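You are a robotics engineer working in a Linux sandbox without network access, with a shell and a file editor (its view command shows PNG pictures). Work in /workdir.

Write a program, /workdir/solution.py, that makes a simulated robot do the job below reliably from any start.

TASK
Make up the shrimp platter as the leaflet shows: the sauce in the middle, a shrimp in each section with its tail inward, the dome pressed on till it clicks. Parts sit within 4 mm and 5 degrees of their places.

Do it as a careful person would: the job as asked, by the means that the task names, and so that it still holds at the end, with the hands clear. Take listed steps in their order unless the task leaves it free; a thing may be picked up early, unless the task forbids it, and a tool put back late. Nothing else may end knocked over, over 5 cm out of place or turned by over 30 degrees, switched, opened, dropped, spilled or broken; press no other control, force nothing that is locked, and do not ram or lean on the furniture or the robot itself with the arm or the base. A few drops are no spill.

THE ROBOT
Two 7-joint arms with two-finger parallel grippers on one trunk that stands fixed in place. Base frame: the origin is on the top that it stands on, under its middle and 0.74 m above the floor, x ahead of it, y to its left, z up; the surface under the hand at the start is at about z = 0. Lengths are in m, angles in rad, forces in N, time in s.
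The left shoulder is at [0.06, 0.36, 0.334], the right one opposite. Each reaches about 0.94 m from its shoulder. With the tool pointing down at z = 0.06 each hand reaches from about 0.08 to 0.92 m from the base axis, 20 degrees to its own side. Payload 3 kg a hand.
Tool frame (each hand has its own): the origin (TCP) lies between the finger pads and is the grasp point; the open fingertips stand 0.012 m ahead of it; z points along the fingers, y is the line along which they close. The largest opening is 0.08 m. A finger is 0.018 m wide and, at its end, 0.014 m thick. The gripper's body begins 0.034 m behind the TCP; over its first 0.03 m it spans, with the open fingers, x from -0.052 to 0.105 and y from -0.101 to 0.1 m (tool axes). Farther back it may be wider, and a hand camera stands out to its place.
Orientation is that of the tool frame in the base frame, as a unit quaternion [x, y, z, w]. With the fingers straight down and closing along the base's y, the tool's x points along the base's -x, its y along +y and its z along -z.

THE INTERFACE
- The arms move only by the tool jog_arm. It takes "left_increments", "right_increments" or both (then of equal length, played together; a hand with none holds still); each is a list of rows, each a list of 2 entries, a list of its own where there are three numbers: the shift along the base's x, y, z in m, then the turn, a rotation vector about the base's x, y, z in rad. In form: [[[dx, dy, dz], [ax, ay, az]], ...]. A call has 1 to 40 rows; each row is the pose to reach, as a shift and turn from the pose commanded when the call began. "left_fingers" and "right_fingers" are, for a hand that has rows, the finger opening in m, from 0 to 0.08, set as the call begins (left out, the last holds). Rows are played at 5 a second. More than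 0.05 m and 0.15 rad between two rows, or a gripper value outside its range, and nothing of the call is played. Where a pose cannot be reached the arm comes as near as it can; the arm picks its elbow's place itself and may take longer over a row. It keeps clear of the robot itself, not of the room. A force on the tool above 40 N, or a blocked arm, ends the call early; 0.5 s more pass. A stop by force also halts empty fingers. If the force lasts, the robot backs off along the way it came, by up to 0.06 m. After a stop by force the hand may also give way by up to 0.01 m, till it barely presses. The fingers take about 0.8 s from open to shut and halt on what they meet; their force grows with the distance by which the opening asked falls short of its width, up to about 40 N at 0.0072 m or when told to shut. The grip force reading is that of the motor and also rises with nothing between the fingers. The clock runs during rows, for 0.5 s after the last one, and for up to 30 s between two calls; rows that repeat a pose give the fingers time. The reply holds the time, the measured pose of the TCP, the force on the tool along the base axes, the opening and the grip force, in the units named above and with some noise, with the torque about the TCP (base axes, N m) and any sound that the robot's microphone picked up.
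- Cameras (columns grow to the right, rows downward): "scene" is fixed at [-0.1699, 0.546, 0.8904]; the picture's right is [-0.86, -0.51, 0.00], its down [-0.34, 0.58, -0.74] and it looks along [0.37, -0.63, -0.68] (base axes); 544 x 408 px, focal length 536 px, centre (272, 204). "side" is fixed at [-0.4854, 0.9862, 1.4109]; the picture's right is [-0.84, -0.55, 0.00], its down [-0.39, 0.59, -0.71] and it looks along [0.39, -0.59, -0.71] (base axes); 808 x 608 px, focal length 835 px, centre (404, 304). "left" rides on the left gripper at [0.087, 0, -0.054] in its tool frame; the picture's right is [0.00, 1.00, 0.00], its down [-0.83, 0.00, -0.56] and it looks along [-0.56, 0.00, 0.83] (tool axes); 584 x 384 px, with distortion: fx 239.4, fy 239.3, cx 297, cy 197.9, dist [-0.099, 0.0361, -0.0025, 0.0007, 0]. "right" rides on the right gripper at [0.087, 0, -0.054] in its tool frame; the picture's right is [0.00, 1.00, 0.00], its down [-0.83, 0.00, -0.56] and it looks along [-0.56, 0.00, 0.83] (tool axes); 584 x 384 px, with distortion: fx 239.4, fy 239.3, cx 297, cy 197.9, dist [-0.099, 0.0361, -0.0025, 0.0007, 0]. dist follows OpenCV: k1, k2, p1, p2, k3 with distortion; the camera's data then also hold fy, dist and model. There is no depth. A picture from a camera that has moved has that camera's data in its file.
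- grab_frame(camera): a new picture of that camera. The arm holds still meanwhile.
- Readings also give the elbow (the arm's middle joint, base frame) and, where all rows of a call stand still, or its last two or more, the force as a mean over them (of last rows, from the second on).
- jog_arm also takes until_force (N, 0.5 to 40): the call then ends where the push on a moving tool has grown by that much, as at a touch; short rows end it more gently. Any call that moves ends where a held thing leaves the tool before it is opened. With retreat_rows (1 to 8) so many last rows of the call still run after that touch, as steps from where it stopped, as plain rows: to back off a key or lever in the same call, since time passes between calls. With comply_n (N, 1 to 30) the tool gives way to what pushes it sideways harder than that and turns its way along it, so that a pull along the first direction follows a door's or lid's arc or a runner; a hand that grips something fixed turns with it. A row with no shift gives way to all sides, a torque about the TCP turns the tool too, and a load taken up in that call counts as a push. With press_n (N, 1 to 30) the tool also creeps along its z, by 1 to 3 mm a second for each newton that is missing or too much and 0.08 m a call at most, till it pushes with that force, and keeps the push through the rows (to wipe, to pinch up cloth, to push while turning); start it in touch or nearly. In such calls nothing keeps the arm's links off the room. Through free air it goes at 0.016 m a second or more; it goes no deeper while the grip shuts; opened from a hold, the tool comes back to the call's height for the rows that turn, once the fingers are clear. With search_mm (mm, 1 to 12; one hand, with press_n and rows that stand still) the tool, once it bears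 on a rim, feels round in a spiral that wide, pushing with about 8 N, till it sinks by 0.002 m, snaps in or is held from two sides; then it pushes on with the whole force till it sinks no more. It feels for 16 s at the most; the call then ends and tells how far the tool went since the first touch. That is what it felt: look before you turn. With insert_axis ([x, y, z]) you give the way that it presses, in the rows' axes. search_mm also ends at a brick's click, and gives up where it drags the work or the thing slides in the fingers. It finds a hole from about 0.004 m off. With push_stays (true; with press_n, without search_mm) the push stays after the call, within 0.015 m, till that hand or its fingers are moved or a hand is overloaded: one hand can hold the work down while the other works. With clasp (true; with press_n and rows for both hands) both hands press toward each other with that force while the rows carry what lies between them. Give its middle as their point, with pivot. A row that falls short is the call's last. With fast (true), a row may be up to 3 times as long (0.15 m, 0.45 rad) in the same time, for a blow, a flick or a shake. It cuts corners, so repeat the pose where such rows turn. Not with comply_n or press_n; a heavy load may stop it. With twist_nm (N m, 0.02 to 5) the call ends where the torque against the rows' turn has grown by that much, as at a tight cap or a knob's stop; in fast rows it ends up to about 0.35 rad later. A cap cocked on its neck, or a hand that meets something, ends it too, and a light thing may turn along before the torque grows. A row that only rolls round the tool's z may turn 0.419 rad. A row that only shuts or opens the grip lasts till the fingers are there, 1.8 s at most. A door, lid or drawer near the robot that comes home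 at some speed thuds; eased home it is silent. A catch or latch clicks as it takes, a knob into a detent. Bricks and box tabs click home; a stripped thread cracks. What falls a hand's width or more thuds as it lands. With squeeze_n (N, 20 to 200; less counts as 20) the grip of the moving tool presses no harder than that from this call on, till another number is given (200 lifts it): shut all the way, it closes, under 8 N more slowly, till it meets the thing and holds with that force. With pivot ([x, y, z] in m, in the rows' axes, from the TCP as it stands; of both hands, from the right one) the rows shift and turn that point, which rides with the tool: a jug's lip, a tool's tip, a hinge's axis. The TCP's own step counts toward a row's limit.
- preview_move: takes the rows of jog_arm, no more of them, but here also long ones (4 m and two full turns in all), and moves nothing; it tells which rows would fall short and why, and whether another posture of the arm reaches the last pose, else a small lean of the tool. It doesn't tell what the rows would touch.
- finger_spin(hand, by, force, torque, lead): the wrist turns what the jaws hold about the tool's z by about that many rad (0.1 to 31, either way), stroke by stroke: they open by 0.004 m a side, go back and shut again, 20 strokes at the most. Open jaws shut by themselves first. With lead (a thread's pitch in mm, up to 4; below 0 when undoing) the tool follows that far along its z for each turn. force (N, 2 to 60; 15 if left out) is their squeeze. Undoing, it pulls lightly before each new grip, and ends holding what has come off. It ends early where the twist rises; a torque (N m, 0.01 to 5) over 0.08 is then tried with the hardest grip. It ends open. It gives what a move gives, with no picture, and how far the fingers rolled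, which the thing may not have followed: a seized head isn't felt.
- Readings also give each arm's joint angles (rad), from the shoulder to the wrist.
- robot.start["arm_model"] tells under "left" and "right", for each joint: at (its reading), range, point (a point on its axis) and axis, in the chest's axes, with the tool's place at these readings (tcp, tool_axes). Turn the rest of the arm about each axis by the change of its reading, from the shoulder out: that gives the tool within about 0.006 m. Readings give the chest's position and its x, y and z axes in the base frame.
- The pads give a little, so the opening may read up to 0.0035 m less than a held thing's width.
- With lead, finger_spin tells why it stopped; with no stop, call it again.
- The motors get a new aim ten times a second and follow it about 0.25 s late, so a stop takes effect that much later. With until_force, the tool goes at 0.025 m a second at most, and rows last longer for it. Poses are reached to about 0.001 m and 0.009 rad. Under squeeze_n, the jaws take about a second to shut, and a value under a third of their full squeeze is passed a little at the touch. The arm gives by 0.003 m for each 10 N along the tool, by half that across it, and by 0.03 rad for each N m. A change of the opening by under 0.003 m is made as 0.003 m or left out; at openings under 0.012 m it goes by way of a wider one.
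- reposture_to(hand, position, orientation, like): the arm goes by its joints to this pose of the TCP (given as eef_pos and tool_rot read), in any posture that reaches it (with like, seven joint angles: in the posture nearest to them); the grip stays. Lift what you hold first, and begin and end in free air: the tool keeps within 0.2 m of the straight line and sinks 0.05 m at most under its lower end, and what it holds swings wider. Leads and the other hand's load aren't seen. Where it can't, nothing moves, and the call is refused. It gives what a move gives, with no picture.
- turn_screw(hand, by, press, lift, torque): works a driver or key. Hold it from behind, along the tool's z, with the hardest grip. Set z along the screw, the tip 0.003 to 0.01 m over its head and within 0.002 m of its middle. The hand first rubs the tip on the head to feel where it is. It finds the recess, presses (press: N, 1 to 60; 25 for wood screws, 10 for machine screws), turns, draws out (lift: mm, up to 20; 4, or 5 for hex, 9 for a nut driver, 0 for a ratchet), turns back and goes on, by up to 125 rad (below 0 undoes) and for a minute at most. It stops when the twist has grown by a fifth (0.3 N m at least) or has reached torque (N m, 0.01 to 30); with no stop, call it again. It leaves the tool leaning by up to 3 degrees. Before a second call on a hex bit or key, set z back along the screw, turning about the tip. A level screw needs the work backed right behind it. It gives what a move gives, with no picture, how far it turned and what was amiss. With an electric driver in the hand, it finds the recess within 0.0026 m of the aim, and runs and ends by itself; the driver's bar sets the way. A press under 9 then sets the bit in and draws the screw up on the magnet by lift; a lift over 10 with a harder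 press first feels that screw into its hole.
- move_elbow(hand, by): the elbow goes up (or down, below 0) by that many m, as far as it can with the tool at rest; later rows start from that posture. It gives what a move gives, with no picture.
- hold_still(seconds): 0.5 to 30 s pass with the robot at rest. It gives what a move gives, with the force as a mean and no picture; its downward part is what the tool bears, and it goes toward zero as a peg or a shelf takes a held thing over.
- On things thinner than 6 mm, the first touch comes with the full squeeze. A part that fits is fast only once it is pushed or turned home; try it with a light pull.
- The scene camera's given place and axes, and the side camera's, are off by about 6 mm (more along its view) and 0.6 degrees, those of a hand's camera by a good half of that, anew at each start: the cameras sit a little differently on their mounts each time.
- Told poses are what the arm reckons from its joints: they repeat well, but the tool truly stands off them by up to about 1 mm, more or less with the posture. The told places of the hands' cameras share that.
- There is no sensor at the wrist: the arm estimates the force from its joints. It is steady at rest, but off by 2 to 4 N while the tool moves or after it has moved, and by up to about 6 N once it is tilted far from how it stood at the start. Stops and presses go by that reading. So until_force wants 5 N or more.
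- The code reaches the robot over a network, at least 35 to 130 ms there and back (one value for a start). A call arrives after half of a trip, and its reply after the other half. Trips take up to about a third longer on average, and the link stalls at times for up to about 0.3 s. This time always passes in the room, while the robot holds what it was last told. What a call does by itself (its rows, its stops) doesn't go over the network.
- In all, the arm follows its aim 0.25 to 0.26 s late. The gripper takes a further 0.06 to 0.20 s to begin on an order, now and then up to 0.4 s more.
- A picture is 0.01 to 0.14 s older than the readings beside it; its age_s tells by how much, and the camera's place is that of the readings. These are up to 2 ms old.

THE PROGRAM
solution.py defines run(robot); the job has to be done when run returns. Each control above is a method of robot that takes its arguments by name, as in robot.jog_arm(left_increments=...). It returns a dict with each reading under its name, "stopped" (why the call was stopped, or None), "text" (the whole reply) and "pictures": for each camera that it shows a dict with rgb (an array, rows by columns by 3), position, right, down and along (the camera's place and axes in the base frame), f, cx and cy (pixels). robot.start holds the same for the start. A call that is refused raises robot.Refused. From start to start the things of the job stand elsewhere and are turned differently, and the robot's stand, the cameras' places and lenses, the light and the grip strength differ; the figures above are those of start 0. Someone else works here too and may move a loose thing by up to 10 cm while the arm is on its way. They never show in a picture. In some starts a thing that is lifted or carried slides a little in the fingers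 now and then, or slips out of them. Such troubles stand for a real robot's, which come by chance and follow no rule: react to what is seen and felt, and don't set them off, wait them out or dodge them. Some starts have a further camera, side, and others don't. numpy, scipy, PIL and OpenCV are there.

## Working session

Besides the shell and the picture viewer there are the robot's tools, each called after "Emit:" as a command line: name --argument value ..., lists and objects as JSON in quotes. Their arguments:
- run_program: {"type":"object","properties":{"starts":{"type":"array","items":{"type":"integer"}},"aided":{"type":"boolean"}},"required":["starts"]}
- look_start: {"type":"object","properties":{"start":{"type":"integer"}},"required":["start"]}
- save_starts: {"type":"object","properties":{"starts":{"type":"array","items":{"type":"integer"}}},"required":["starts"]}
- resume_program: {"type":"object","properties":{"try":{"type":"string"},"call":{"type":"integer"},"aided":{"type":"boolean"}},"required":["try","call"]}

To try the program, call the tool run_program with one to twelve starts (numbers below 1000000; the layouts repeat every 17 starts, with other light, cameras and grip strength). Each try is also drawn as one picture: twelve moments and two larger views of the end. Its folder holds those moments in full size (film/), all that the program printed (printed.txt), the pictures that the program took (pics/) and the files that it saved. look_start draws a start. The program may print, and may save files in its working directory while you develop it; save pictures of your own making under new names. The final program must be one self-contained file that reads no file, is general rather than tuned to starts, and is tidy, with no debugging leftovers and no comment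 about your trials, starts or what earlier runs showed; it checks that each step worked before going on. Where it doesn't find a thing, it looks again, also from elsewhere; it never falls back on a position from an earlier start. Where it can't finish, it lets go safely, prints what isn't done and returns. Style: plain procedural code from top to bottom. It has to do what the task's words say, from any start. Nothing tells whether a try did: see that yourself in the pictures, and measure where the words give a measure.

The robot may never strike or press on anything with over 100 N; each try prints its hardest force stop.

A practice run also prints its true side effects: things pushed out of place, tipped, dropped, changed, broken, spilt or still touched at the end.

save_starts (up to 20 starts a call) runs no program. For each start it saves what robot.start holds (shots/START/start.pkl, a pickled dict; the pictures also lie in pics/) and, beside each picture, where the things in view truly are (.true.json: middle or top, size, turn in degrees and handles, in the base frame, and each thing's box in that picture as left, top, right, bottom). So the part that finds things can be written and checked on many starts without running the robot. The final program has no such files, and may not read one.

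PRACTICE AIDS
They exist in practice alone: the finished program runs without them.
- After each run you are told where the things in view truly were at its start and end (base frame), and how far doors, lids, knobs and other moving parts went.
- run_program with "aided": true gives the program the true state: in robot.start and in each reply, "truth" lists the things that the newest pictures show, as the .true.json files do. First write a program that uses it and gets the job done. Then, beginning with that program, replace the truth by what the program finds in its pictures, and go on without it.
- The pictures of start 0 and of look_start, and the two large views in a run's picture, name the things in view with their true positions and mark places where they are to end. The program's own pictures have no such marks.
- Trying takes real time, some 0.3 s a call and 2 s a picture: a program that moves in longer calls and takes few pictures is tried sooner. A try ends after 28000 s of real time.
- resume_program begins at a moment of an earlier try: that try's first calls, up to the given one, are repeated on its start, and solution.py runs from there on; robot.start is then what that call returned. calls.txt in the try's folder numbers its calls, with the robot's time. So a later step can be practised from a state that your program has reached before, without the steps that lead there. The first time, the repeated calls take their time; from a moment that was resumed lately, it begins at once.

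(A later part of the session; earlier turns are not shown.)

```bash
cd /workdir/dev; cat p7_job.py dbg.py mk.sh sub.py ev.py lg
```

```text
# ---------------------------------------------------------------- the job

def easiest_place(job, hand, grip, poses):
    """Of some poses for a held thing, the one that the hand sets it down in most easily: cost, pose, posture."""
    best = (np.inf, None, None)
    for pose in poses:
        p, R = tool_for(pose, grip)
        if not rise_for(job, job.held and job.held.thing, p + hand_points(grip)[1][8:] @ R.T, -0.002):
            cost, q = approach_posture(job, hand, p, R, 0.06 * UP)
            if cost < best[0]:
                best = cost, pose, q
    return best


def check_placed(job, hand, thing):
    picture = take_picture(job, hand)
    locate_platter(job, [picture])
    locate(job, [picture], thing)


def put_cup(job):
    """The sauce cup goes into the well in the middle."""
    cup = job.cup
    for _ in range(4):
        if cup_is_in(job):
            return
        wells = [level_pose(job.platter, 0.007, yaw) for yaw in np.arange(8) * np.pi / 4]
        held = take(job, cup, lambda hand, grip, q: easiest_place(job, hand, grip, wells[::2])[0])
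        lift(job)
        cost, well, q = easiest_place(job, held.hand, held.grip, wells)
        carry_over(job, well, q)
        look_at_load(job)
        lower(job, *tool_to_place(job, level_pose(job.platter, 0.0065, cup.pose[3])))
        release(job, held.grip.opening)
        check_placed(job, held.hand, cup)
    raise Trouble('the sauce cup does not sit in the middle')


def lay_in_section(job, place, q):
    held = job.held
    carry_over(job, place, q)
    look_at_load(job)
    lower(job, *tool_to_place(job, min(sections(job), key=lambda section: norm((section - place)[:2]))))
    release(job, 0.026)
    check_placed(job, held.hand, held.thing)


def free_spots(job):
    """Level spots with nothing near them, those between the board's middle and the table's first."""
    around = grid((0, 0), (0.05, 0.05), 0.01).reshape(-1, 2)
    spots = grid((0.32, 0), (0.1, 0.4), 0.02).reshape(-1, 2)
    heights = ground(job, spots[:, None] + around, job.held.thing)
    free = (np.ptp(heights, axis=1) == 0) & (heights[:, 0] < 0.01) & ~cluttered(job, spots)
    return sorted(np.c_[spots, heights[:, 0]][free], key=lambda spot: norm(spot[:2] - job.board.middle / 2 - [0.16, 0]))[::3]


def lay_aside(job):
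    """Lays the held shrimp flat on a free spot, where it is easy to get at."""
    held, shrimp = job.held, job.held.thing
    for spot in free_spots(job):
        yaws = job.random.uniform(0, np.pi / 4) + np.arange(8) * np.pi / 4
        poses = [level_pose(spot, spot[2], yaw) for yaw in yaws]
        handy = [pose for pose in poses if any(easiest_place(job, held.hand, grip, [pose])[0] < 2
                                               for grip in shrimp.kind.grips if grip.use == 'turn')]
        cost, pose, q = easiest_place(job, held.hand, held.grip, handy or poses)
        if cost < 3:
            break
    else:
        raise Trouble('there is no free spot to lay a shrimp on')
    carry_over(job, pose, q)
    follow_hold(job, take_picture(job, held.hand))
    p, R = tool_pose(job, held.hand)
    points = np.r_[placed(shrimp.pose, shrimp.kind.shapes[0].rings.reshape(-1, 3)), p + hand_points(held.grip)[0] @ R.T]
    lower(job, p + (pose[2] + 0.001 - points[:, 2].min()) * UP, R)
    release(job, held.grip.opening)
    shrimp.pose = pose


def turn_over(job):
    """Turns the held shrimp on past its edge, low over a free spot, and lets it tip onto its right side."""
    held, hand = job.held, job.held.hand
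    underside = np.array([[0, 0, -1], [0.8, 0, -0.6], [-0.8, 0, -0.6], [0, 0.8, -0.6], [0, -0.8, -0.6]])
    options = []
    for spot in free_spots(job)[:12]:
        for yaw in np.arange(12) * np.pi / 6:
            p, R = spot + 0.058 * UP, pointing_down(yaw, -1.53)
            cost, q = approach_posture(job, hand, p, R, 0.07 * UP)
            if cost < np.inf:
                P = ball_places(hand, q) - 0.07 * UP
                low = (P[:, None] + underside * BALLS[:, 3, None, None])[P[:, 2] < 0.2].reshape(-1, 3)
                if not (rise_for(job, held.thing, low, 0.003) or cluttered(job, low[:, :2]).any() or low[:, 1].min() < -0.6):
                    options.append((cost + 0.4 * norm(q - joints(job, hand)), p, R, q))
    if not options:
        raise Trouble('there is no room to turn a shrimp over')
    _, p, R, q = min(options, key=lambda option: option[0])
    carry(job, p + 0.07 * UP, R, q)
    slide(job, hand, p, R, step=0.005, until_force=10)
    set_fingers(job, hand, 0.04)
    job.held = None
    slide(job, hand, p + 0.09 * UP, R)
    shrimp = held.thing
    shrimp.kind, shrimp.pose = A_SHRIMP, level_pose(p, p[2] - 0.058, np.arctan2(R[1, 2], R[0, 2]) - np.pi / 2)


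def put_shrimp(job, shrimp):
    """Takes a shrimp and brings it one step on: into a section if the grip allows that."""
    places, known = free_sections(job, shrimp), {}

    def best_section(hand, grip):
        key = hand, grip.pitch, grip.axes.tobytes()
        if grip.use == 'place' and key not in known:
            known[key] = easiest_place(job, hand, grip, places)
        return known[key] if grip.use == 'place' else (np.inf, None, None)
    held = take(job, shrimp, lambda hand, grip, q: min(best_section(hand, grip)[0], 4) * (grip.use != 'turn'))
    lift(job)
    follow_hold(job, take_picture(job, held.hand))
    cost, place, q = best_section(held.hand, held.grip)
    up_in_hand = axes_of(shrimp.pose)[:, 2] @ tool_pose(job, held.hand)[1]
    if held.grip.use == 'turn':
        turn_over(job)
    elif cost < np.inf and up_in_hand @ tool_for(place, held.grip)[1][2] > np.cos(0.14):
        lay_in_section(job, place, q)
    else:
        lay_aside(job)


def turn_of(job, shrimp):
    """Shrimps astray on the platter go first, then the others from the board's middle out, the stubborn ones last."""
    tries = sum(norm(p[:2] - shrimp.pose[:2]) < 0.03 for _, p, _ in job.tried)
    return tries // 3, off_centre(job, shrimp) > 0.16, norm(shrimp.pose[:2] - job.board.middle)


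def put_shrimps(job):
    """A shrimp goes into each section; then all of them and the cup are measured from several sides."""
    checked = True
    for _ in range(24):
        loose = [shrimp for shrimp in job.shrimps if not shrimp_is_in(job, shrimp)]
        if loose:
            put_shrimp(job, min(loose, key=lambda shrimp: turn_of(job, shrimp)))
            checked = False
        elif not checked:
            check_platter(job, look_at_platter(job, 'left') + look_at_platter(job, 'right'))
            put_cup(job)
            checked = True
        elif len(job.shrimps) == 8:
            return
        else:
            raise Trouble(f'only {len(job.shrimps)} shrimps are seen')
    raise Trouble('the shrimps do not come to lie in their places')


def dome_way(job, hand, q, place):
    """The cost of carrying the dome from a posture to over a place, and the tool's pose there."""
    R = link_frames(hand, q)[-1][1]
    p = level_pose(place, A_DOME.carried + 0.071)[:3] - 0.0085 * R[:, 2]
    best = (np.inf, p, R)
    for turn in (0, -0.6, 0.6, -1.2, 1.2):
        cost = level_way(job, hand, q, p, about('z', turn) @ R, A_DOME.radius)[0]
        if cost < best[0]:
            best = cost, p, about('z', turn) @ R
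        if cost < 1:
            break
    return best


def take_dome(job, place):
    take(job, job.dome, lambda hand, grip, q: dome_way(job, hand, q, place)[0])


def carry_dome(job, place):
    """Lifts the held dome, levels it and carries it over a place."""
    hand, dome = job.held.hand, job.dome
    if dome.pose[2] < A_DOME.carried - 0.015:
        lift(job)
    slide(job, hand, *tool_to_place(job, level_pose(dome.pose, A_DOME.carried, dome.pose[3])))
    follow_hold(job)
    carry(job, *dome_way(job, hand, joints(job, hand), place)[1:], None)


def put_dome_back(job):
    carry_dome(job, job.dome_place)
    lower(job, *tool_to_place(job, level_pose(job.dome_place, 0, job.dome.pose[3])))
    release(job, job.held.grip.opening)


def dome_sits(job, height):
    return off_centre(job, job.dome) < 0.004 and lean_of(job.dome.pose) < 0.04 and job.dome.pose[2] < height


def set_dome_on(job):
    """The dome goes on the filled platter and stays in the hand."""
    job.dome_place = job.dome.pose
    take_dome(job, job.platter)
    carry_dome(job, job.platter)
    look_at_load(job)
    lower(job, *tool_to_place(job, level_pose(job.platter, 0.014, job.dome.pose[3])))


def press_dome(job):
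    """Presses the held dome down till it clicks, lets go and looks at how it sits."""
    held = job.held
    p, R = tool_pose(job, held.hand)
    for force in (26, 30):
        if not job.clicked:
            command(job, 'jog_arm', **still_rows(held.hand, 15), press_n=force, insert_axis=[0, 0, -1])
            job.clicked = 'snap' in job.now.get('heard', '')
    slide(job, held.hand, p, R)
    release(job, held.grip.opening)
    locate(job, [take_picture(job, held.hand)], job.dome)
    if not (job.clicked and dome_sits(job, 0.018)):
        raise Trouble('the dome has not clicked home')


def let_go(job):
    """Puts back what a hand still holds, and lifts both hands."""
    held = job.held
    if held is not None:
        p, R = held.taken
        try:
            command(job, 'hold_still', seconds=0.5)
            follow_hold(job)
            if held.thing is job.dome:
                put_dome_back(job)
            else:
                carry(job, p - 0.07 * R[:, 2], R, approach_posture(job, held.hand, p, R, -0.07 * R[:, 2])[1])
        except (Trouble, job.robot.Refused):
            p, R = tool_pose(job, held.hand)
            p[2] = 0.02
        if job.held is not None:
            feel_down(job, held.hand, p, R)
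        set_fingers(job, held.hand, held.grip.opening)
        job.held = None
    for hand in SIDE:
        height = tool_pose(job, hand)[0][2]
        if height < 0.14:
            draw_back(job, hand, 0.15 - height)


def still_to_do(job):
    """What is missing under the dome."""
    empty = 8 - sum(shrimp_is_in(job, shrimp) for shrimp in job.shrimps)
    return (['the sauce cup is not in the middle'] * (job.cup is None or not cup_is_in(job))
            + [f'{empty} of the sections lack a shrimp that lies right'] * (empty > 0))


def make_up_platter(job):
    """Does what is left of the job, as the table looks now."""
    pictures = look_over_table(job)
    if job.dome_place is not None and off_centre(job, job.dome) < 0.26:
        take_dome(job, job.dome_place)
        if not dome_sits(job, 0.022):
            put_dome_back(job)
            raise Trouble('the dome lay askew')
    else:
        find_the_rest(job, pictures)
        put_cup(job)
        put_shrimps(job)
        set_dome_on(job)
    press_dome(job)


def run(robot):
    job = SimpleNamespace(robot=robot, now=robot.start, random=np.random.default_rng(0), looks=0, tried=[],
                          wood={}, mount={hand: np.zeros(6) for hand in SIDE}, held=None, clicked=False,
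                          board=None, cup=None, shrimps=[], dome=None, dome_place=None,
                          leaflet=SimpleNamespace(foot=np.array([0.48, 0, 0]), yaw=0.0, half_width=1.0))
    for hand, side in SIDE.items():
        p, R = tool_pose(job, hand)
        slide(job, hand, np.array([0.42, side * max(0.25, side * p[1]), 0.4]), R, step=0.04)
    for _ in range(ROUNDS):
        try:
            make_up_platter(job)
            print('The shrimp platter is made up and its dome has clicked home.')
            return
        except (Trouble, robot.Refused) as trouble:
            print(f'{trouble}; looking again')
            let_go(job)
    print('Not done:', '; '.join(still_to_do(job) + ['the dome is not pressed home']))


# ======== development logging only
import pickle, time, traceback, builtins
LOG = open('log.txt', 'w'); NPIC = [0]; JOB = [None]; NCALL = [0]
np.set_printoptions(precision=1, suppress=True, linewidth=200)
def log(*a):
    builtins.print('[%d]' % NCALL[0], *a, file=LOG, flush=True)
def print(*a):
    builtins.print(*a); log('PRINT', *a)
def true_of(job, thing):
    T = [o for o in job.truth if {'shrimp': 'cooked', 'sauce cup': 'cocktail', 'dome': 'dome'}[thing.kind.name] in o['name']]
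    if not T: return ''
    o = min(T, key=lambda o: norm(o['centre'] - middle(thing)))
    return 'err %s yaw %.1f tilt %d' % ((middle(thing) - o['centre']) * 1000, wrap(np.degrees(thing.pose[3]) - o['yaw'], 360) if thing.kind is A_SHRIMP else 0, o['tilt'])
def show(pose): return '(%.4f %.4f %.4f y%.1f l%.1f)' % (*pose[:3], np.degrees(wrap(pose[3])), np.degrees(lean_of(pose)))
_command = command
def command(job, control, **a):
    JOB[0] = job; NCALL[0] += 1
    try: r = _command(job, control, **a)
    except job.robot.Refused as e:
        NCALL[0] -= 1; log('  REFUSED', control, str(e)[:110], np.array(a.get('like', []))); raise
    snd = r.get('heard', ''); st = r['stopped'] or ''
    if (st and 'as much as was asked' not in st) or snd or (st and a.get('until_force') != 5): log('  STOP', control, st[:80], repr(snd), {k: v for k, v in a.items() if 'increments' not in k and k not in ('position', 'orientation', 'like')})
    if 'press_n' in a: log(' press z', [round(r[h + '_eef_pos'][2] * 1000, 1) for h in SIDE], [r[h + '_force'] for h in SIDE])
    return r
_read = read_picture
def read_picture(job, hand, shot):
    p = _read(job, hand, shot); p.n = NPIC[0]; NPIC[0] += 1; return p
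def take_picture(job, hand):
    command(job, 'hold_still', seconds=0.5); NCALL[0] += 1
    r = job.robot.grab_frame(camera=hand); job.truth = r.get('truth', [])
    r['now'] = {k: v for k, v in job.now.items() if k not in ('pictures', 'truth', 'arm_model')}
    shot = r['pictures'][hand]; raw = shot['rgb']; shot['rgb'] = cv2.imencode('.png', raw)[1]
    r['state'] = {k: getattr(job, k, None) for k in ('mount', 'wood', 'platter', 'leaflet', 'board')}; r['held'] = job.held and (job.held.inside, job.held.thing.kind.name, job.held.thing.kind is AN_UPTURNED_SHRIMP)
    pickle.dump(r, open('p%03d.pkl' % NPIC[0], 'wb')); shot['rgb'] = raw
    return read_picture(job, hand, shot)
_fit = fit; LAST = [0]
def fit(pictures, shapes, pose, free, reaches=(8, 5, 3, 2)):
    r = _fit(pictures, shapes, pose, free, reaches); LAST[:] = r[1], r[0]; return r
_ft = fit_thing; BEST = [0]
def fit_thing(*a):
    r = _ft(*a); BEST[0] = max(BEST[0], r[0]); return r
_locate = locate
def locate(job, pictures, thing):
    b = thing.pose; BEST[0] = 0
    try: _locate(job, pictures, thing)
    finally:
        rel = ''
        if off_centre(job, thing) < 0.13:
            s = min(sections(job), key=lambda s: norm(s[:2] - thing.pose[:2])) if thing.kind is A_SHRIMP else job.platter
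            rel = 'REL %s %.1f' % ((middle(thing) - s[:3])[:2] @ about('z', s[3])[:2, :2] * 1000, np.degrees(wrap(thing.pose[3] - s[3])) * (thing.kind is A_SHRIMP))
        log(' locate', thing.kind.name + 'UP' * (thing.kind is AN_UPTURNED_SHRIMP), 'pic', [p.n for p in pictures], show(thing.pose), 'moved %.1f share %.2f' % (norm(b[:3] - thing.pose[:3]) * 1000, BEST[0]), true_of(job, thing) if len(pictures) == 1 else '', rel)
_lp = locate_platter
def locate_platter(job, pictures):
    b = job.platter
    try: _lp(job, pictures)
    finally: log(' platter pic', [p.n for p in pictures], show(job.platter), (job.platter - b)[:2] * 1000, 'share %.2f' % LAST[0])
_fh = follow_hold
def follow_hold(job, picture=None):
    _fh(job); b = job.held.thing.pose; t = job.held.thing
    if picture is not None:
        m = middle(t); pre = true_of(job, t); _fh(job, picture); R = tool_pose(job, job.held.hand)[1]
        seen = SimpleNamespace(kind=t.kind, pose=LAST[1]); d = shift_of(t.kind, seen.pose, b)
        log(' in hand pic', picture.n, t.kind.name, 'shift %.1f' % (d * 1000), 'APPLIED' * int(d >= t.kind.slid > 0), 'lean %.1f share %.2f' % (np.degrees(lean_of(seen.pose)), LAST[0]), 'gap %.1f' % (job.now[job.held.hand + '_finger_gap'] * 1000), '| before', pre, '| seen', true_of(job, seen))
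_cg = choose_grip
def choose_grip(job, thing, onward, tried):
    t = time.process_time(); hand, g, q = _cg(job, thing, onward, tried); p, R, c = grip_place(job, thing, g)
    log('choose', thing.kind.name, show(thing.pose), hand, g.use, g.point * 1000, 'op %.0f dir %.0f pitch %.0f follow %.2f cost %.1f rise %.1f t %.1f' % (g.opening * 1000, np.degrees(np.arctan2(g.axes[1, 1], g.axes[0, 1])), np.degrees(g.pitch), g.follow, c, 1000 * (p - tool_for(thing.pose, g)[0])[2], time.process_time() - t), q)
    return hand, g, q
_fd = feel_down
def feel_down(job, hand, p, R):
    s = _fd(job, hand, p, R); log(' feel %.1f' % (s * 1000), (tool_pose(job, hand)[0] - p) @ R * 1000, 'z %.1f' % (tool_pose(job, hand)[0][2] * 1000), 'F', np.array(job.now[hand + '_force'])); return s
_sl = slide
def slide(job, hand, p, R, *a, **k):
    s = _sl(job, hand, p, R, *a, **k)
    if s > 0.005 and not job.now['stopped']: log('  SHORT %.1f' % (s * 1000), [l[:200] for l in job.now['text'].split('\n') if ': [' not in l and len(l) > 40])
    return s
_sf = set_fingers
def set_fingers(job, hand, o):
    g = _sf(job, hand, o); log(' fingers %.1f -> %.1f  %.0f N' % (o * 1000, g * 1000, job.now[hand + '_gripper_force'])); return g
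_lw = level_way
def level_way(job, *a):
    r = _lw(job, *a)
    if job.held and (r[0] > 1): log('  way cost %.1f' % r[0], len(r[1] or []))
    return r
_ir = in_reach
def in_reach(job, hand, p, R):
    NCALL[0] += 1; ok = _ir(job, hand, p, R)
    if not ok: log(' NOT IN REACH', job.robot.preview_move(**rows_to(job, hand, p, R, 0.01))['text'][:300]); NCALL[0] += 1
    return ok
_sv = find_the_rest
def find_the_rest(job, pictures):
    log('survey'); _sv(job, pictures)
    log(' found', len(job.shrimps), 'upturned', sum(s.kind is not A_SHRIMP for s in job.shrimps), 'platter', show(job.platter), 'board', job.board.middle * 1000, job.board.half * 2000, 'mount', job.mount['left'] * 1000, job.mount['right'] * 1000)
def verdict(job):
    T = job.truth; P = [o for o in T if 'blue shrimp' in o['name']]
    if not P: return
    c = np.array(P[0]['centre']); out = []
    for o in T:
        d = np.array(o['centre']) - c
        if 'cooked' in o['name']:
            a = np.radians(P[0]['yaw']) + np.round((np.arctan2(d[1], d[0]) - np.radians(P[0]['yaw'])) / (np.pi / 4)) * np.pi / 4
            e = (d @ about('z', a) - [0.0867, 0.002, 0.003]) * 1000
            out.append('%.1f/%d/%d' % (norm(e), wrap(o['yaw'] - np.degrees(a), 360), o['tilt']))
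        elif 'cocktail' in o['name'] or 'dome' in o['name']: out.append('%s %.1f z%d' % (o['name'][-4:], norm(d[:2]) * 1000, o['centre'][2] * 1000))
    print('VERDICT', ' '.join(out))
_run = run
def run(robot):
    t = time.process_time()
    try: _run(robot)
    except Exception: print(traceback.format_exc()[-900:])
    job = JOB[0]
    if getattr(job, 'truth', None): verdict(job)
    pickle.dump({k: getattr(job, k, None) for k in ('platter',)}, open('end.pkl', 'wb'))
    print('calls', NCALL[0], 'pics', NPIC[0], 'time %.0f cpu %.0f' % (job.now['time'], time.process_time() - t))
#!/bin/bash
cd /workdir/dev; ./build.sh p0_head.py p1_arm.py p2_move.py p3_see.py p4_find.py p5_things.py p6_grip.py p7_job.py "$@"
def sub(f,*pairs):
    s=open('/workdir/dev/'+f).read()
    for a,b in zip(pairs[::2],pairs[1::2]):
        assert s.count(a)==1,(f,a,s.count(a))
        s=s.replace(a,b)
    open('/workdir/dev/'+f,'w').write(s)
def cut(f,first,last,new):
    s=open('/workdir/dev/'+f).read(); i=s.index(first); j=s.index(last,i) if last else len(s)
    open('/workdir/dev/'+f,'w').write(s[:i]+new+s[j:])
import pickle,glob,os,time,sys
exec(''.join(open('/workdir/dev/'+f).read() for f in ('p0_head.py','p1_arm.py','p2_move.py','p3_see.py','p4_find.py','p5_things.py','p6_grip.py','p7_job.py')))
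np.set_printoptions(precision=1,suppress=True,linewidth=200)
RUNS=['010_start1','010_start7','010_start16','010_start9','010_start12','010_start6','014_start114','014_start107','014_start2','014_start109']
def newjob(): return SimpleNamespace(mount={h:np.zeros(6) for h in SIDE},wood={},leaflet=None)
def load(job,run,name):
    r=pickle.load(open(f'/workdir/runs/{run}/{name}.pkl','rb')); h=list(r['pictures'])[0]; job.now=r['now']
    if r['pictures'][h]['rgb'].ndim<3: r['pictures'][h]['rgb']=cv2.imdecode(r['pictures'][h]['rgb'],1)
    if 'state' in r: job.__dict__.update(r['state'])
    p=read_picture(job,h,r['pictures'][h]); p.truth=r.get('truth',[]); p.raw=r['pictures'][h]['rgb']; p.name=name; p.hand=h; p.tool=tool_pose(job,h); p.job=job; return p
def pic(run,n): return load(newjob(),run,'p%03d'%n)
def names(run,pre): return sorted(os.path.basename(f)[:-4] for f in glob.glob(f'/workdir/runs/{run}/{pre}.pkl'))
def setup(run):
    job=newjob(); S=[load(job,run,n) for n in 'sl1 sl0 sl2 sr1 sr0 sr2'.split()]
    T=pickle.load(open(f'/workdir/runs/{run}/truth.pkl','rb')); job.g=lambda n:[o for o in T if n in o['name']]
    job.leaflet,job.platter,m=pickle.load(open(f'/workdir/dev/cache_{run}.pkl','rb'))
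    for h in SIDE: job.mount[h][:]=m[h]
    return job,S
def save(name,img): cv2.imwrite('/workdir/dev/'+name,np.ascontiguousarray(img[...,::-1]) if img.ndim==3 else img)
def mosaic(tiles,w,name='m1.png'):
    tiles=list(tiles)+[tiles[0]*0]*(-len(tiles)%w); save(name,np.vstack([np.hstack(tiles[i:i+w]) for i in range(0,len(tiles),w)]))
def true_pose(p,name='cooked',near=None):
    near=p.tool[0] if near is None else near
    o=min([o for o in p.truth if name in o['name']],key=lambda o:norm(np.subtract(o['centre'],near)[:2]))
    return level_pose(o['centre'],o['centre'][2]-o['size'][2]/2,np.radians(o['yaw']))
def overlay(p,shapes,pose,k=3,half=70,reach=3,edges=False):
    im=cv2.resize(p.raw,None,fx=k,fy=k,interpolation=cv2.INTER_CUBIC)
    for sh in shapes:
        pts,uv,n=outline(p,sh,pose)
        for u in uv: cv2.circle(im,tuple(((u+.5)*k).astype(int).tolist()),1,(0,255,0),-1)
        if edges:
            e=find_edges(p,sh,pose,reach)
            for u in e[1][e[3]]: cv2.circle(im,tuple(((u+.5)*k).astype(int).tolist()),1,(255,255,0),-1)
    if half is None: return im
    c=(project(p,pose[:3]+0.01*UP)*k).astype(int); im=np.pad(im,((half*k,)*2,(half*k,)*2,(0,0)))
    return im[c[1]:c[1]+2*half*k,c[0]:c[0]+2*half*k]
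def gaps(hand,q,oq):
    P=ball_places(hand, q); out=[]
    for nm,B in (('mast',STAND_BALLS[5:21]),('brk',STAND_BALLS[:5]),('arm',arm_balls(OTHER[hand],oq))):
        G=cdist(P,B[:,:3])-B[:,3]-BALLS[:,3,None]; G[LINK_OF_BALL<2]=9; i,j=np.unravel_index(G.argmin(),G.shape)
        out.append('%s %.0f (L%d b%d %s)'%(nm,G.min()*1000,LINK_OF_BALL[i],i,(P[i]*100).round().astype(int)))
    return ' '.join(out)
def gaps(hand,q,oq):
    P=ball_places(hand,q); out=[]
    b=np.hypot(P[:,0]-.06,abs(P[:,1])-.36)-.1; f=np.where(P[:,2]>.145,np.hypot(np.maximum(b,0),P[:,2]-.145),b)-BALLS[:,3]
    O=arm_balls(OTHER[hand],oq)-[0,0,0,.03]
    for nm,G in [(nm,(cdist(P,B[:,:3])-B[:,3]-BALLS[:,3,None]).min(1)) for nm,B in (('mast',STAND_BALLS[5:21]),('brk',STAND_BALLS[:5]),('col',STAND_BALLS[21:]),('sh',O[:3]),('arm',O[3:]))]+[('foot',f)]:
        a,h=G[(LINK_OF_BALL>=2)&(LINK_OF_BALL<6)].min()*1000,G[LINK_OF_BALL==6].min()*1000
        out.append('%s %s/%s'%(nm,'%.0f'%a if a<70 else '-','%.0f'%h if h<70 else '-') if min(a,h)<70 else '')
    return ' '.join(out)
#!/bin/bash
# lg run from to [grep-pattern]
awk -F'[][]' -v a=$2 -v b=$3 '($2>=a && $2<=b)' /workdir/runs/$1/log.txt | grep -- "${4:-.}" | grep -v "fingers 80" | sed 's/ locate shrimp pic/ LS/; s/platter pic/PP/; s/ l0\.0)/)/; s/ tilt 0//g; s/choose shrimp/CH/; s/ *\[-3.5  7.   7. \]//; s/follow 0.26 //; s/ t [0-9.]* \[/ [/; s/in hand pic/IH/; s/; the commanded pose.*//; s/(the readings are.*//; s/REFUSED reposture_to/REF/; s/; nothing moved//; s/; looking again//; s/  */ /g; s/\(\.[0-9][0-9][0-9]\)[0-9]/\1/g' | cut -c1-${W:-170}
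```

```bash
cd /workdir/dev; cat p3_see.py p4_find.py
```

```text
# ---------------------------------------------------------------- pictures and outlines

def circles(*rings):
    """Level rings, one for each (radius, height)."""
    angle = np.linspace(0, 2 * np.pi, 72, endpoint=False)
    return np.array([np.c_[r * np.cos(angle), r * np.sin(angle), np.full(72, z)] for r, z in rings])


def shrimp_rings():
    """Cross-sections from head to tail: inner x, y, outer x, y, height of the middle, half thickness (mm)."""
    cuts = np.array([[8.4, -13.5, 24.8, -19.4, 7.4, 7.9], [7.7, -11.2, 28.3, -10.4, 8.2, 9.2],
                     [7.4, -6.1, 26, 2, 8.2, 8.8], [5.9, -3.1, 20.5, 10.3, 8.1, 8.5],
                     [1.3, 0.8, 10.8, 17.2, 7.7, 8.4], [-2.3, 1.8, -1, 18.5, 7, 7.5],
                     [-6, 1.8, -9.2, 16.6, 6.4, 6.6], [-10.9, -0.1, -18.1, 10.8, 5.7, 5.8],
                     [-14.1, -2, -21.6, 5.1, 4.6, 4.7], [-16.5, -5.3, -24.6, -3.4, 4, 3.4],
                     [-15.5, -9.4, -27.8, -12.1, 4.2, 2.4], [-14.7, -13.9, -27, -17.5, 2.2, 0.9]]) / 1000
    inner, outer = cuts[:, None, [0, 1, 4]], cuts[:, None, [2, 3, 4]]
    angle = np.linspace(0, 2 * np.pi, 24, endpoint=False)[:, None]
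    return (inner + outer) / 2 + (outer - inner) / 2 * np.cos(angle) + cuts[:, 5, None, None] * np.sin(angle) * UP


# A shape is a chain of rings, with the tone in which it stands out and the least step of that tone at its edge.
# Its pose is x, y, z of the middle of its foot, the turn about its own axis, and its lean about x and y.
SHRIMP = SimpleNamespace(rings=shrimp_rings(), tone='pink', step=0.04)
UPTURNED = SimpleNamespace(rings=SHRIMP.rings * [1, -1, -1] + 0.016 * UP, tone='pink', step=0.04)
PLATTER = SimpleNamespace(rings=circles((0.120, 0), (0.134, 0.014), (0.120, 0.024)), tone='blue', step=0.15)
CUP_LID = SimpleNamespace(rings=circles((0.0277, 0.0363), (0.0277, 0.0368)), tone='white', step=0.1)
DOME_RIM = SimpleNamespace(rings=circles((0.130, 0), (0.130, 0.007)), tone='white', step=0.04)
DOME_KNOB = SimpleNamespace(rings=circles((0.013, 0.066), (0.015, 0.084)), tone='white', step=0.06)
# The entries of a pose that a fit may change.
ACROSS, FLAT, ROUND, FREE = [0, 1], [0, 1, 3], [0, 1, 2, 4, 5], [0, 1, 2, 3, 4, 5]


def axes_of(pose):
    return Rotation.from_rotvec([pose[4], pose[5], 0]).as_matrix() @ about('z', pose[3])


def placed(pose, points):
    return pose[:3] + np.asarray(points) @ axes_of(pose).T


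def lean_of(pose):
    return norm(pose[4:])


def read_picture(job, hand, shot):
    """A picture with its tones against the table's wood, and a mask of the part that the hand doesn't hide."""
    rgb = cv2.GaussianBlur(shot['rgb'].astype(np.float32), (0, 0), 0.7)
    log = np.log(rgb + 6)
    if hand not in job.wood:
        yellow = (log[..., 0] - log[..., 2])[:260]
        job.wood[hand] = np.median(log[:260][yellow > np.percentile(yellow, 65)], 0)
    red, green, blue = np.moveaxis(log - job.wood[hand], 2, 0)
    red += np.clip((rgb[..., 0] - 235) / 15, 0, 1) * np.maximum(green - red, 0)  # red is the first to burn out
    picture = SimpleNamespace(
        mount=job.mount[hand], position=np.array(shot['position']),
        axes=Rotation.from_matrix(np.c_[shot['right'], shot['down'], shot['along']]).as_matrix(),
        focal=np.array([shot['f'], shot.get('fy', shot['f'])]), centre=np.array([shot['cx'], shot['cy']]) - 0.5,
        dist=shot.get('dist', np.zeros(5)), rgb=rgb, white=log.min(2) - job.wood[hand].min(), blue=blue - red,
        pink=red - 1.5 * green + 0.5 * blue, free=np.zeros(rgb.shape[:2], np.float32))
    picture.free[3:-3, 3:-3] = 1
    p, R = tool_pose(job, hand)
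    half = job.now[hand + '_finger_gap'] / 2
    parts = [[[x, s * (half + y), z] for x in (-0.013, 0.013)
              for y, z in ((-0.004, 0.015), (0.017, 0.015), (-0.004, -0.034), (0.04, -0.034))] for s in (-1, 1)]
    parts += [[[x, y, z] for x in (-0.02, 0.03) for y in (edge, edge + 0.04) for z in (-0.032, -0.06)]
              for edge in (-0.08, -0.04, 0, 0.04)]
    for part in parts:
        corners = project(picture, p + np.array(part) @ R.T)
        cv2.fillConvexPoly(picture.free, cv2.convexHull(corners.round().astype(np.int32)), 0)
    return picture


def take_picture(job, hand):
    command(job, 'hold_still', seconds=0.5)
    return read_picture(job, hand, job.robot.grab_frame(camera=hand)['pictures'][hand])


def look_from(job, hand, camera, yaw, pitch):
    """A list with a picture from this place of the camera; it is empty if the arm can't get there."""
    R = pointing_down(yaw, pitch)
    cost, q = easiest_posture(job, hand, camera - R @ CAMERA_ON_TOOL, R)
    if cost > 6:
        return []
    travel(job, hand, q)
    if job.now[hand + '_finger_gap'] < 0.07:
        set_fingers(job, hand, 0.08)
    return [take_picture(job, hand)]


def project(picture, P):
    """Pixel places of points; picture.mount tells how the camera truly sits, as a shift and a turn."""
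    local = (P - picture.position) @ picture.axes - picture.mount[:3]
    local = local @ Rotation.from_rotvec(picture.mount[3:]).as_matrix()
    xy = local[..., :2] / np.maximum(local[..., 2:], 0.01)
    x, y = xy[..., 0], xy[..., 1]
    k1, k2, p1, p2, k3 = picture.dist
    r2 = np.minimum(x * x + y * y, 4)
    gain = 1 + r2 * (k1 + r2 * (k2 + r2 * k3))
    bent = np.stack([x * gain + 2 * p1 * x * y + p2 * (r2 + 2 * x * x),
                     y * gain + 2 * p2 * x * y + p1 * (r2 + 2 * y * y)], -1)
    return np.clip(picture.centre + picture.focal * bent, -3000, 3000)


def pixels(image, uv):
    uv = uv.astype(np.float32)
    return cv2.remap(image, uv[..., 0], uv[..., 1], cv2.INTER_LINEAR)


def outline(picture, shape, pose):
    """Points of a shape that lie on its outline in the picture, with their pixel places and outward normals."""
    count = shape.rings.shape[1]
    points = shape.rings.reshape(-1, 3)
    uv = project(picture, placed(pose, points))
    hulls = [first + cv2.convexHull(uv[first:first + 2 * count].astype(np.float32), returnPoints=False)[:, 0]
             for first in range(0, len(points) - count, count)]
    found = []
    for hull in hulls:
        after = np.roll(hull, -1)
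        sides = uv[after] - uv[hull]
        length = norm(sides, axis=1) + 1e-9
        along = np.r_[0, np.cumsum(length)]
        marks = np.arange(1e-6, along[-1], 2.0)
        k = np.searchsorted(along, marks) - 1
        part = ((marks - along[k]) / length[k])[:, None]
        found.append(np.c_[points[hull[k]] * (1 - part) + points[after[k]] * part,
                           uv[hull[k]] + sides[k] * part, sides[k, ::-1] * [1, -1] / length[k, None]])
    found = np.concatenate(found)
    found = found[pixels(picture.free, found[None, :, 3:5])[0] > 0.99]
    for hull in hulls:
        normals = (np.roll(uv[hull], -1, 0) - uv[hull])[:, ::-1] * [1, -1]
        found = found[((found[:, 3:5] + 0.3 * found[:, 5:]) @ normals.T > (uv[hull] * normals).sum(1)).any(1)]
    found = found[::1 + len(found) // 300]
    return found[:, :3], found[:, 3:5], found[:, 5:]


def find_edges(picture, shape, pose, reach):
    """For each point of the outline: the edge within reach pixels across it, and whether that edge is clear."""
    points, uv, normals = outline(picture, shape, pose)
    if not len(points):
        return points, uv, normals, np.zeros(0, bool)
    across = np.arange(-reach - 4, reach + 4.01, 0.25)
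    lines = uv[:, None] + across[:, None] * normals[:, None]
    tone = pixels(getattr(picture, shape.tone), lines)
    if shape.tone == 'pink':
        tone = np.minimum(tone, np.percentile(tone[:, :8], 60))
    step = ndimage.correlate1d(tone, np.r_[np.ones(10), 0, -np.ones(10)] / 10, axis=1)[:, 12:-12]
    rough = across[12:-12][(step * np.exp(-0.2 * (across[12:-12] / reach) ** 2)).argmax(1)]
    colour = pixels(picture.rgb, lines)
    if shape.tone == 'pink':
        colour -= 0.8 * colour.mean(2, keepdims=True)
    slope = norm(colour[:, 4:] - colour[:, :-4], axis=2) * np.exp(-0.5 * ((across[2:-2] - rough[:, None]) / 1.7) ** 2)
    fine = across[2:-2][slope.argmax(1)]
    return points, uv + fine[:, None] * normals, normals, step.max(1) > shape.step


def misses(picture, pose, edges):
    points, uv, normals, clear = edges
    return ((project(picture, placed(pose, points)) - uv) * normals).sum(1)[clear]


def softened(errors, scale):
    """Errors that count less and less as they grow beyond a scale."""
    return np.sign(errors) * scale * np.sqrt(np.log1p((errors / scale) ** 2))


def fit(pictures, shapes, pose, free, reaches=(8, 5, 3, 2)):
    """Moves the free entries of a pose till the outline lies on the edges; also returns the share of it that does.

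    Blur and shadows make a shrimp look thicker or thinner all round; that swell is found along with its pose.
    """
    pose, swell = np.array(pose, float), 0.0
    pairs = [(picture, shape) for picture in pictures for shape in shapes]
    unit = np.array([0.001, 0.001, 0.001, 0.04, 0.04, 0.04])[free]
    stiffness = np.r_[np.full(len(free), 0.2), 1 if shapes[0].tone == 'pink' else 100]
    for reach in reaches:
        edges = [find_edges(picture, shape, pose, reach) for picture, shape in pairs]
        if sum(edge[3].sum() for edge in edges) < 20:
            return pose, 0.0

        def errors(change):
            trial = pose.copy()
            trial[free] += change[:-1] * unit
            off = np.concatenate([misses(pair[0], trial, edge) for pair, edge in zip(pairs, edges)]) + change[-1]
            return np.r_[softened(off, 0.25 * reach), stiffness * change]
        change = least_squares(errors, np.zeros(len(free) + 1), max_nfev=12).x
        pose[free] += change[:-1] * unit
        swell = change[-1]
    edges = [find_edges(picture, shape, pose, 4) for picture, shape in pairs]
    near = sum((abs(misses(pair[0], pose, edge) + swell) < 1.1).sum() for pair, edge in zip(pairs, edges))
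    return pose, near / max(sum(len(edge[0]) for edge in edges), 40)


# ---------------------------------------------------------------- finding the things

def grid(middle, half, cell):
    """x, y of the cells of a map."""
    xs, ys = (np.arange(m - h, m + h + cell / 2, cell) for m, h in zip(middle, half))
    return np.stack(np.meshgrid(xs, ys, indexing='ij'), -1)


TABLE_CELL = 0.002
TABLE = grid((0.35, 0.06), (0.39, 0.74), TABLE_CELL)


def plan_view(pictures, tone, cells, height):
    """A tone on a level plane, and where it was seen; steep views count most."""
    P = np.dstack([cells, np.full(cells.shape[:2], height)])
    total = weights = 0
    for picture in pictures:
        uv = project(picture, P)
        rays = P - picture.position
        weight = (pixels(picture.free, uv) > 0.99) * (rays[..., 2] / norm(rays, axis=2)) ** 16
        total = total + weight * pixels(getattr(picture, tone), uv)
        weights = weights + weight
    return (total / (weights + 1e-12)).astype(np.float32), weights > 1e-6


def match(view, seen, inside, around, faint):
    """How well a view is high on one mask and low on the other, from -1 to 1; contrast under faint counts less."""
    def mean(image, mask):
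        return cv2.filter2D(image, -1, (mask / mask.sum()).astype(np.float32), borderType=cv2.BORDER_CONSTANT)
    high, low = mean(view, inside), mean(view, around)
    spread = (mean(view ** 2, inside) + mean(view ** 2, around)) / 2 - ((high + low) / 2) ** 2
    score = (high - low) / 2 / np.sqrt(np.maximum(spread, 0) + faint ** 2)
    return score * (mean(seen.astype(np.float32), inside | around) > 0.8)


def band(inner, outer, size, cell):
    radius = norm(grid((0, 0), [cell * round(size / cell)] * 2, cell), axis=2)
    return (radius >= inner) & (radius < outer)


def best_cell(score, cells):
    return cells[np.unravel_index(score.argmax(), score.shape)], score.max()


def level_pose(xy, z=0.0, yaw=0.0):
    return np.array([xy[0], xy[1], z, yaw, 0, 0])


def on_table(job, cells):
    """The cells that lie before the leaflet and the wall and beside the robot."""
    clear = room_gap(job, np.dstack([cells, np.zeros(cells.shape[:2])])) > 0.008
    return clear & (np.hypot(cells[..., 0] - 0.06, abs(cells[..., 1]) - 0.36) > 0.1) & (norm(cells, axis=2) > 0.055)


def find_leaflet(job, pictures):
    """The foot of the leaflet: a straight edge from wood to paper, 0.42 m long, with blue print behind it."""
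    blue, seen = plan_view(pictures, 'blue', TABLE, 0.0)
    paper = np.float32((blue > 0.2) & (blue < 0.8)) - np.float32(blue > 0.8) * 0.5
    printed = np.roll(ndimage.uniform_filter(np.float32(blue > 0.8), (30, 200)), -25, axis=0) > 0.03
    likely = printed & (abs(TABLE[..., 0] - 0.49) < 0.15) & (abs(TABLE[..., 1]) < 0.55)
    best = (0.5, None)
    for yaw in np.radians(np.arange(-8, 8.1, 1)):
        x, y = np.moveaxis(grid((0, 0), (0.06, 0.26), TABLE_CELL) @ about('z', yaw)[:2, :2], 2, 0)
        inside = (x >= 0) & (x < 0.012) & (abs(y) < 0.21)
        around = (x > -0.012) & (x < 0.012) & (abs(y) < 0.25) & ~inside
        xy, score = best_cell(match(paper, seen, inside, around, 0.1) * likely, TABLE)
        if score > best[0]:
            best = score, SimpleNamespace(foot=np.r_[xy, 0], yaw=yaw, half_width=0.215)
    return best[1]


def spot_platter(job, pictures):
    cells = TABLE[::2, ::2]
    blue, seen = plan_view(pictures, 'blue', cells, 0.014)
    score = match(np.clip(blue, 0, 1.5), seen, band(0.1, 0.13, 0.16, 0.004), band(0.138, 0.155, 0.16, 0.004), 0.5)
    xy, score = best_cell(score * on_table(job, cells), cells)
    if score < 0.5:
        raise Trouble('the platter is not seen')
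    return level_pose(xy)


def section_angle(pictures, platter):
    """The direction of one of the platter's sections: halfway between two ribs."""
    angle = np.radians(np.arange(0, 360, 0.25))
    ring = np.c_[np.cos(angle), np.sin(angle), 0 * angle]
    P = platter[:3] + np.arange(0.045, 0.112, 0.002)[:, None, None] * ring + 0.0105 * UP
    profile = 0
    for picture in pictures:
        uv = project(picture, P)
        light = np.log(pixels(picture.rgb, uv).sum(2) + 20)
        plain = (pixels(picture.free, uv) > 0.99) & (pixels(picture.blue, uv) > 0.8)
        plain = ndimage.minimum_filter(plain, (3, 21), mode='wrap')
        slope = np.minimum(abs(np.roll(light, 1, 1) - np.roll(light, -1, 1)), 0.15) * plain
        profile = profile + slope.reshape(-1, 180).sum(0) / (plain.reshape(-1, 180).sum(0) + 10)
    return angle[ndimage.gaussian_filter1d(profile, 6, mode='wrap').argmax()] - np.pi / 8


def calibrate(job, pictures, platter):
    """Finds how the cameras sit on the hands, from the platter's outline in views from several sides."""
    platter = platter.copy()
    mounts = [job.mount[hand] for hand in SIDE]
    expected = np.array([0.002, 0.002, 0.004, 0.006, 0.006, 0.006])
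    for reach in (10, 6, 3, 2):
        edges = [find_edges(picture, PLATTER, platter, reach) for picture in pictures]

        def errors(x):
            platter[:2], mounts[0][:], mounts[1][:] = x[:2], x[2:8], x[8:]
            off = np.concatenate([misses(picture, platter, edge) for picture, edge in zip(pictures, edges)])
            return np.r_[0.25 * softened(off, 0.2 * reach), mounts[0] / expected, mounts[1] / expected]
        errors(least_squares(errors, np.r_[platter[:2], mounts[0], mounts[1]], x_scale=0.001, max_nfev=15).x)
    return platter


def bluer_than_wood(job, pictures, by):
    blue, seen = plan_view(pictures, 'blue', TABLE, 0.008)
    off_platter = norm(TABLE - job.platter[:2], axis=2) > 0.142
    return (cv2.medianBlur(blue, 5) > by) & seen & on_table(job, TABLE) & off_platter


def find_board(job, pictures):
    """The cutting board, as a rectangle."""
    patches, count = ndimage.label(ndimage.binary_opening(bluer_than_wood(job, pictures, 0.65), iterations=4))
    boxes = [cv2.minAreaRect(TABLE[patches == k + 1].astype(np.float32)) for k in range(count)]
    boxes = [box for box in boxes if norm(np.sort(box[1]) - [0.255, 0.28]) < 0.05]
    if not boxes:
        return None
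    middle, size, turn = min(boxes, key=lambda box: norm(np.sort(box[1]) - [0.255, 0.28]))
    return SimpleNamespace(middle=np.array(middle), half=np.array(size) / 2, axes=about('z', np.radians(turn))[:2, :2])


def find_clutter(job, pictures):
    """A map of what stands on the table and isn't part of the job."""
    other = bluer_than_wood(job, pictures, 0.25) & ~on_board(job.board, TABLE, 0.01)
    for thing in things(job):
        other &= norm(TABLE - thing.pose[:2], axis=2) > thing.kind.radius + 0.005
    return ndimage.binary_erosion(ndimage.binary_closing(other, iterations=10), iterations=4)


def on_board(board, xy, margin):
    return (abs((xy - board.middle) @ board.axes) < board.half + margin).all(-1)


def spot_cup(job, pictures, cells):
    white, seen = plan_view(pictures, 'white', cells, 0.042)
    score = match(white, seen, band(0.019, 0.026, 0.04, TABLE_CELL), band(0.03, 0.037, 0.04, TABLE_CELL), 0.1)
    xy, score = best_cell(score * on_table(job, cells), cells)
    return [SimpleNamespace(kind=A_CUP, pose=level_pose(xy, 0.006))] if score > 0.5 else []


def spot_dome(job, pictures, cells):
    beside = band(0.116, 0.122, 0.14, TABLE_CELL) | band(0.132, 0.138, 0.14, TABLE_CELL)
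    best = (0.8, [])
    for height in (0, 0.014, 0.028):
        white, seen = plan_view(pictures, 'white', cells, height + 0.005)
        rim = match(np.clip(white - cv2.GaussianBlur(white, (0, 0), 4), -0.15, 0.15), seen,
                    band(0.125, 0.129, 0.14, TABLE_CELL), beside, 0.01)
        white, seen = plan_view(pictures, 'white', cells, height + 0.08)
        knob = match(white, seen, band(0, 0.012, 0.03, TABLE_CELL), band(0.02, 0.028, 0.03, TABLE_CELL), 0.05)
        xy, score = best_cell((rim + ndimage.maximum_filter(knob, 3)) * on_table(job, cells), cells)
        if score > best[0]:
            best = score, [SimpleNamespace(kind=A_DOME, pose=level_pose(xy, height))]
    return best[1]


def plan_mask(shape, yaw):
    half = round(0.042 / TABLE_CELL)
    mask = np.zeros((2 * half + 1,) * 2, np.uint8)
    corners = ((shape.rings @ about('z', yaw).T)[..., 1::-1] / TABLE_CELL + half) * 16
    for k in range(len(corners) - 1):
        cv2.fillConvexPoly(mask, cv2.convexHull(corners[k:k + 2].reshape(-1, 2).astype(np.int32)), 1, shift=4)
    return mask > 0


def spot_shrimps(job, pictures, cells, least=0.55):
    """What looks like a shrimp, either side up, the best first."""
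    pink, seen = plan_view(pictures, 'pink', cells, 0.012)
    pink = np.clip(cv2.GaussianBlur(pink, (0, 0), 0.8), -0.1, 0.2)
    ways = [(kind, yaw) for kind in (A_SHRIMP, AN_UPTURNED_SHRIMP) for yaw in np.radians(np.arange(0, 360, 10))]
    score, way = np.zeros(pink.shape), np.zeros(pink.shape, int)
    for k, (kind, yaw) in enumerate(ways):
        mask = plan_mask(kind.shapes[0], yaw)
        around = (ndimage.distance_transform_edt(~mask) < 5) & ~ndimage.binary_dilation(mask)
        alike = match(pink, seen, ndimage.binary_erosion(mask), around, 0.03)
        way[alike > score] = k
        score = np.maximum(score, alike)
    score *= on_table(job, cells)
    found = []
    while score.max() > least:
        peak = np.unravel_index(score.argmax(), score.shape)
        kind, yaw = ways[way[peak]]
        found.append(SimpleNamespace(kind=kind, pose=level_pose(cells[peak], 0.005, yaw)))
        score[norm(cells - cells[peak], axis=2) < 0.028] = 0
    return found
```

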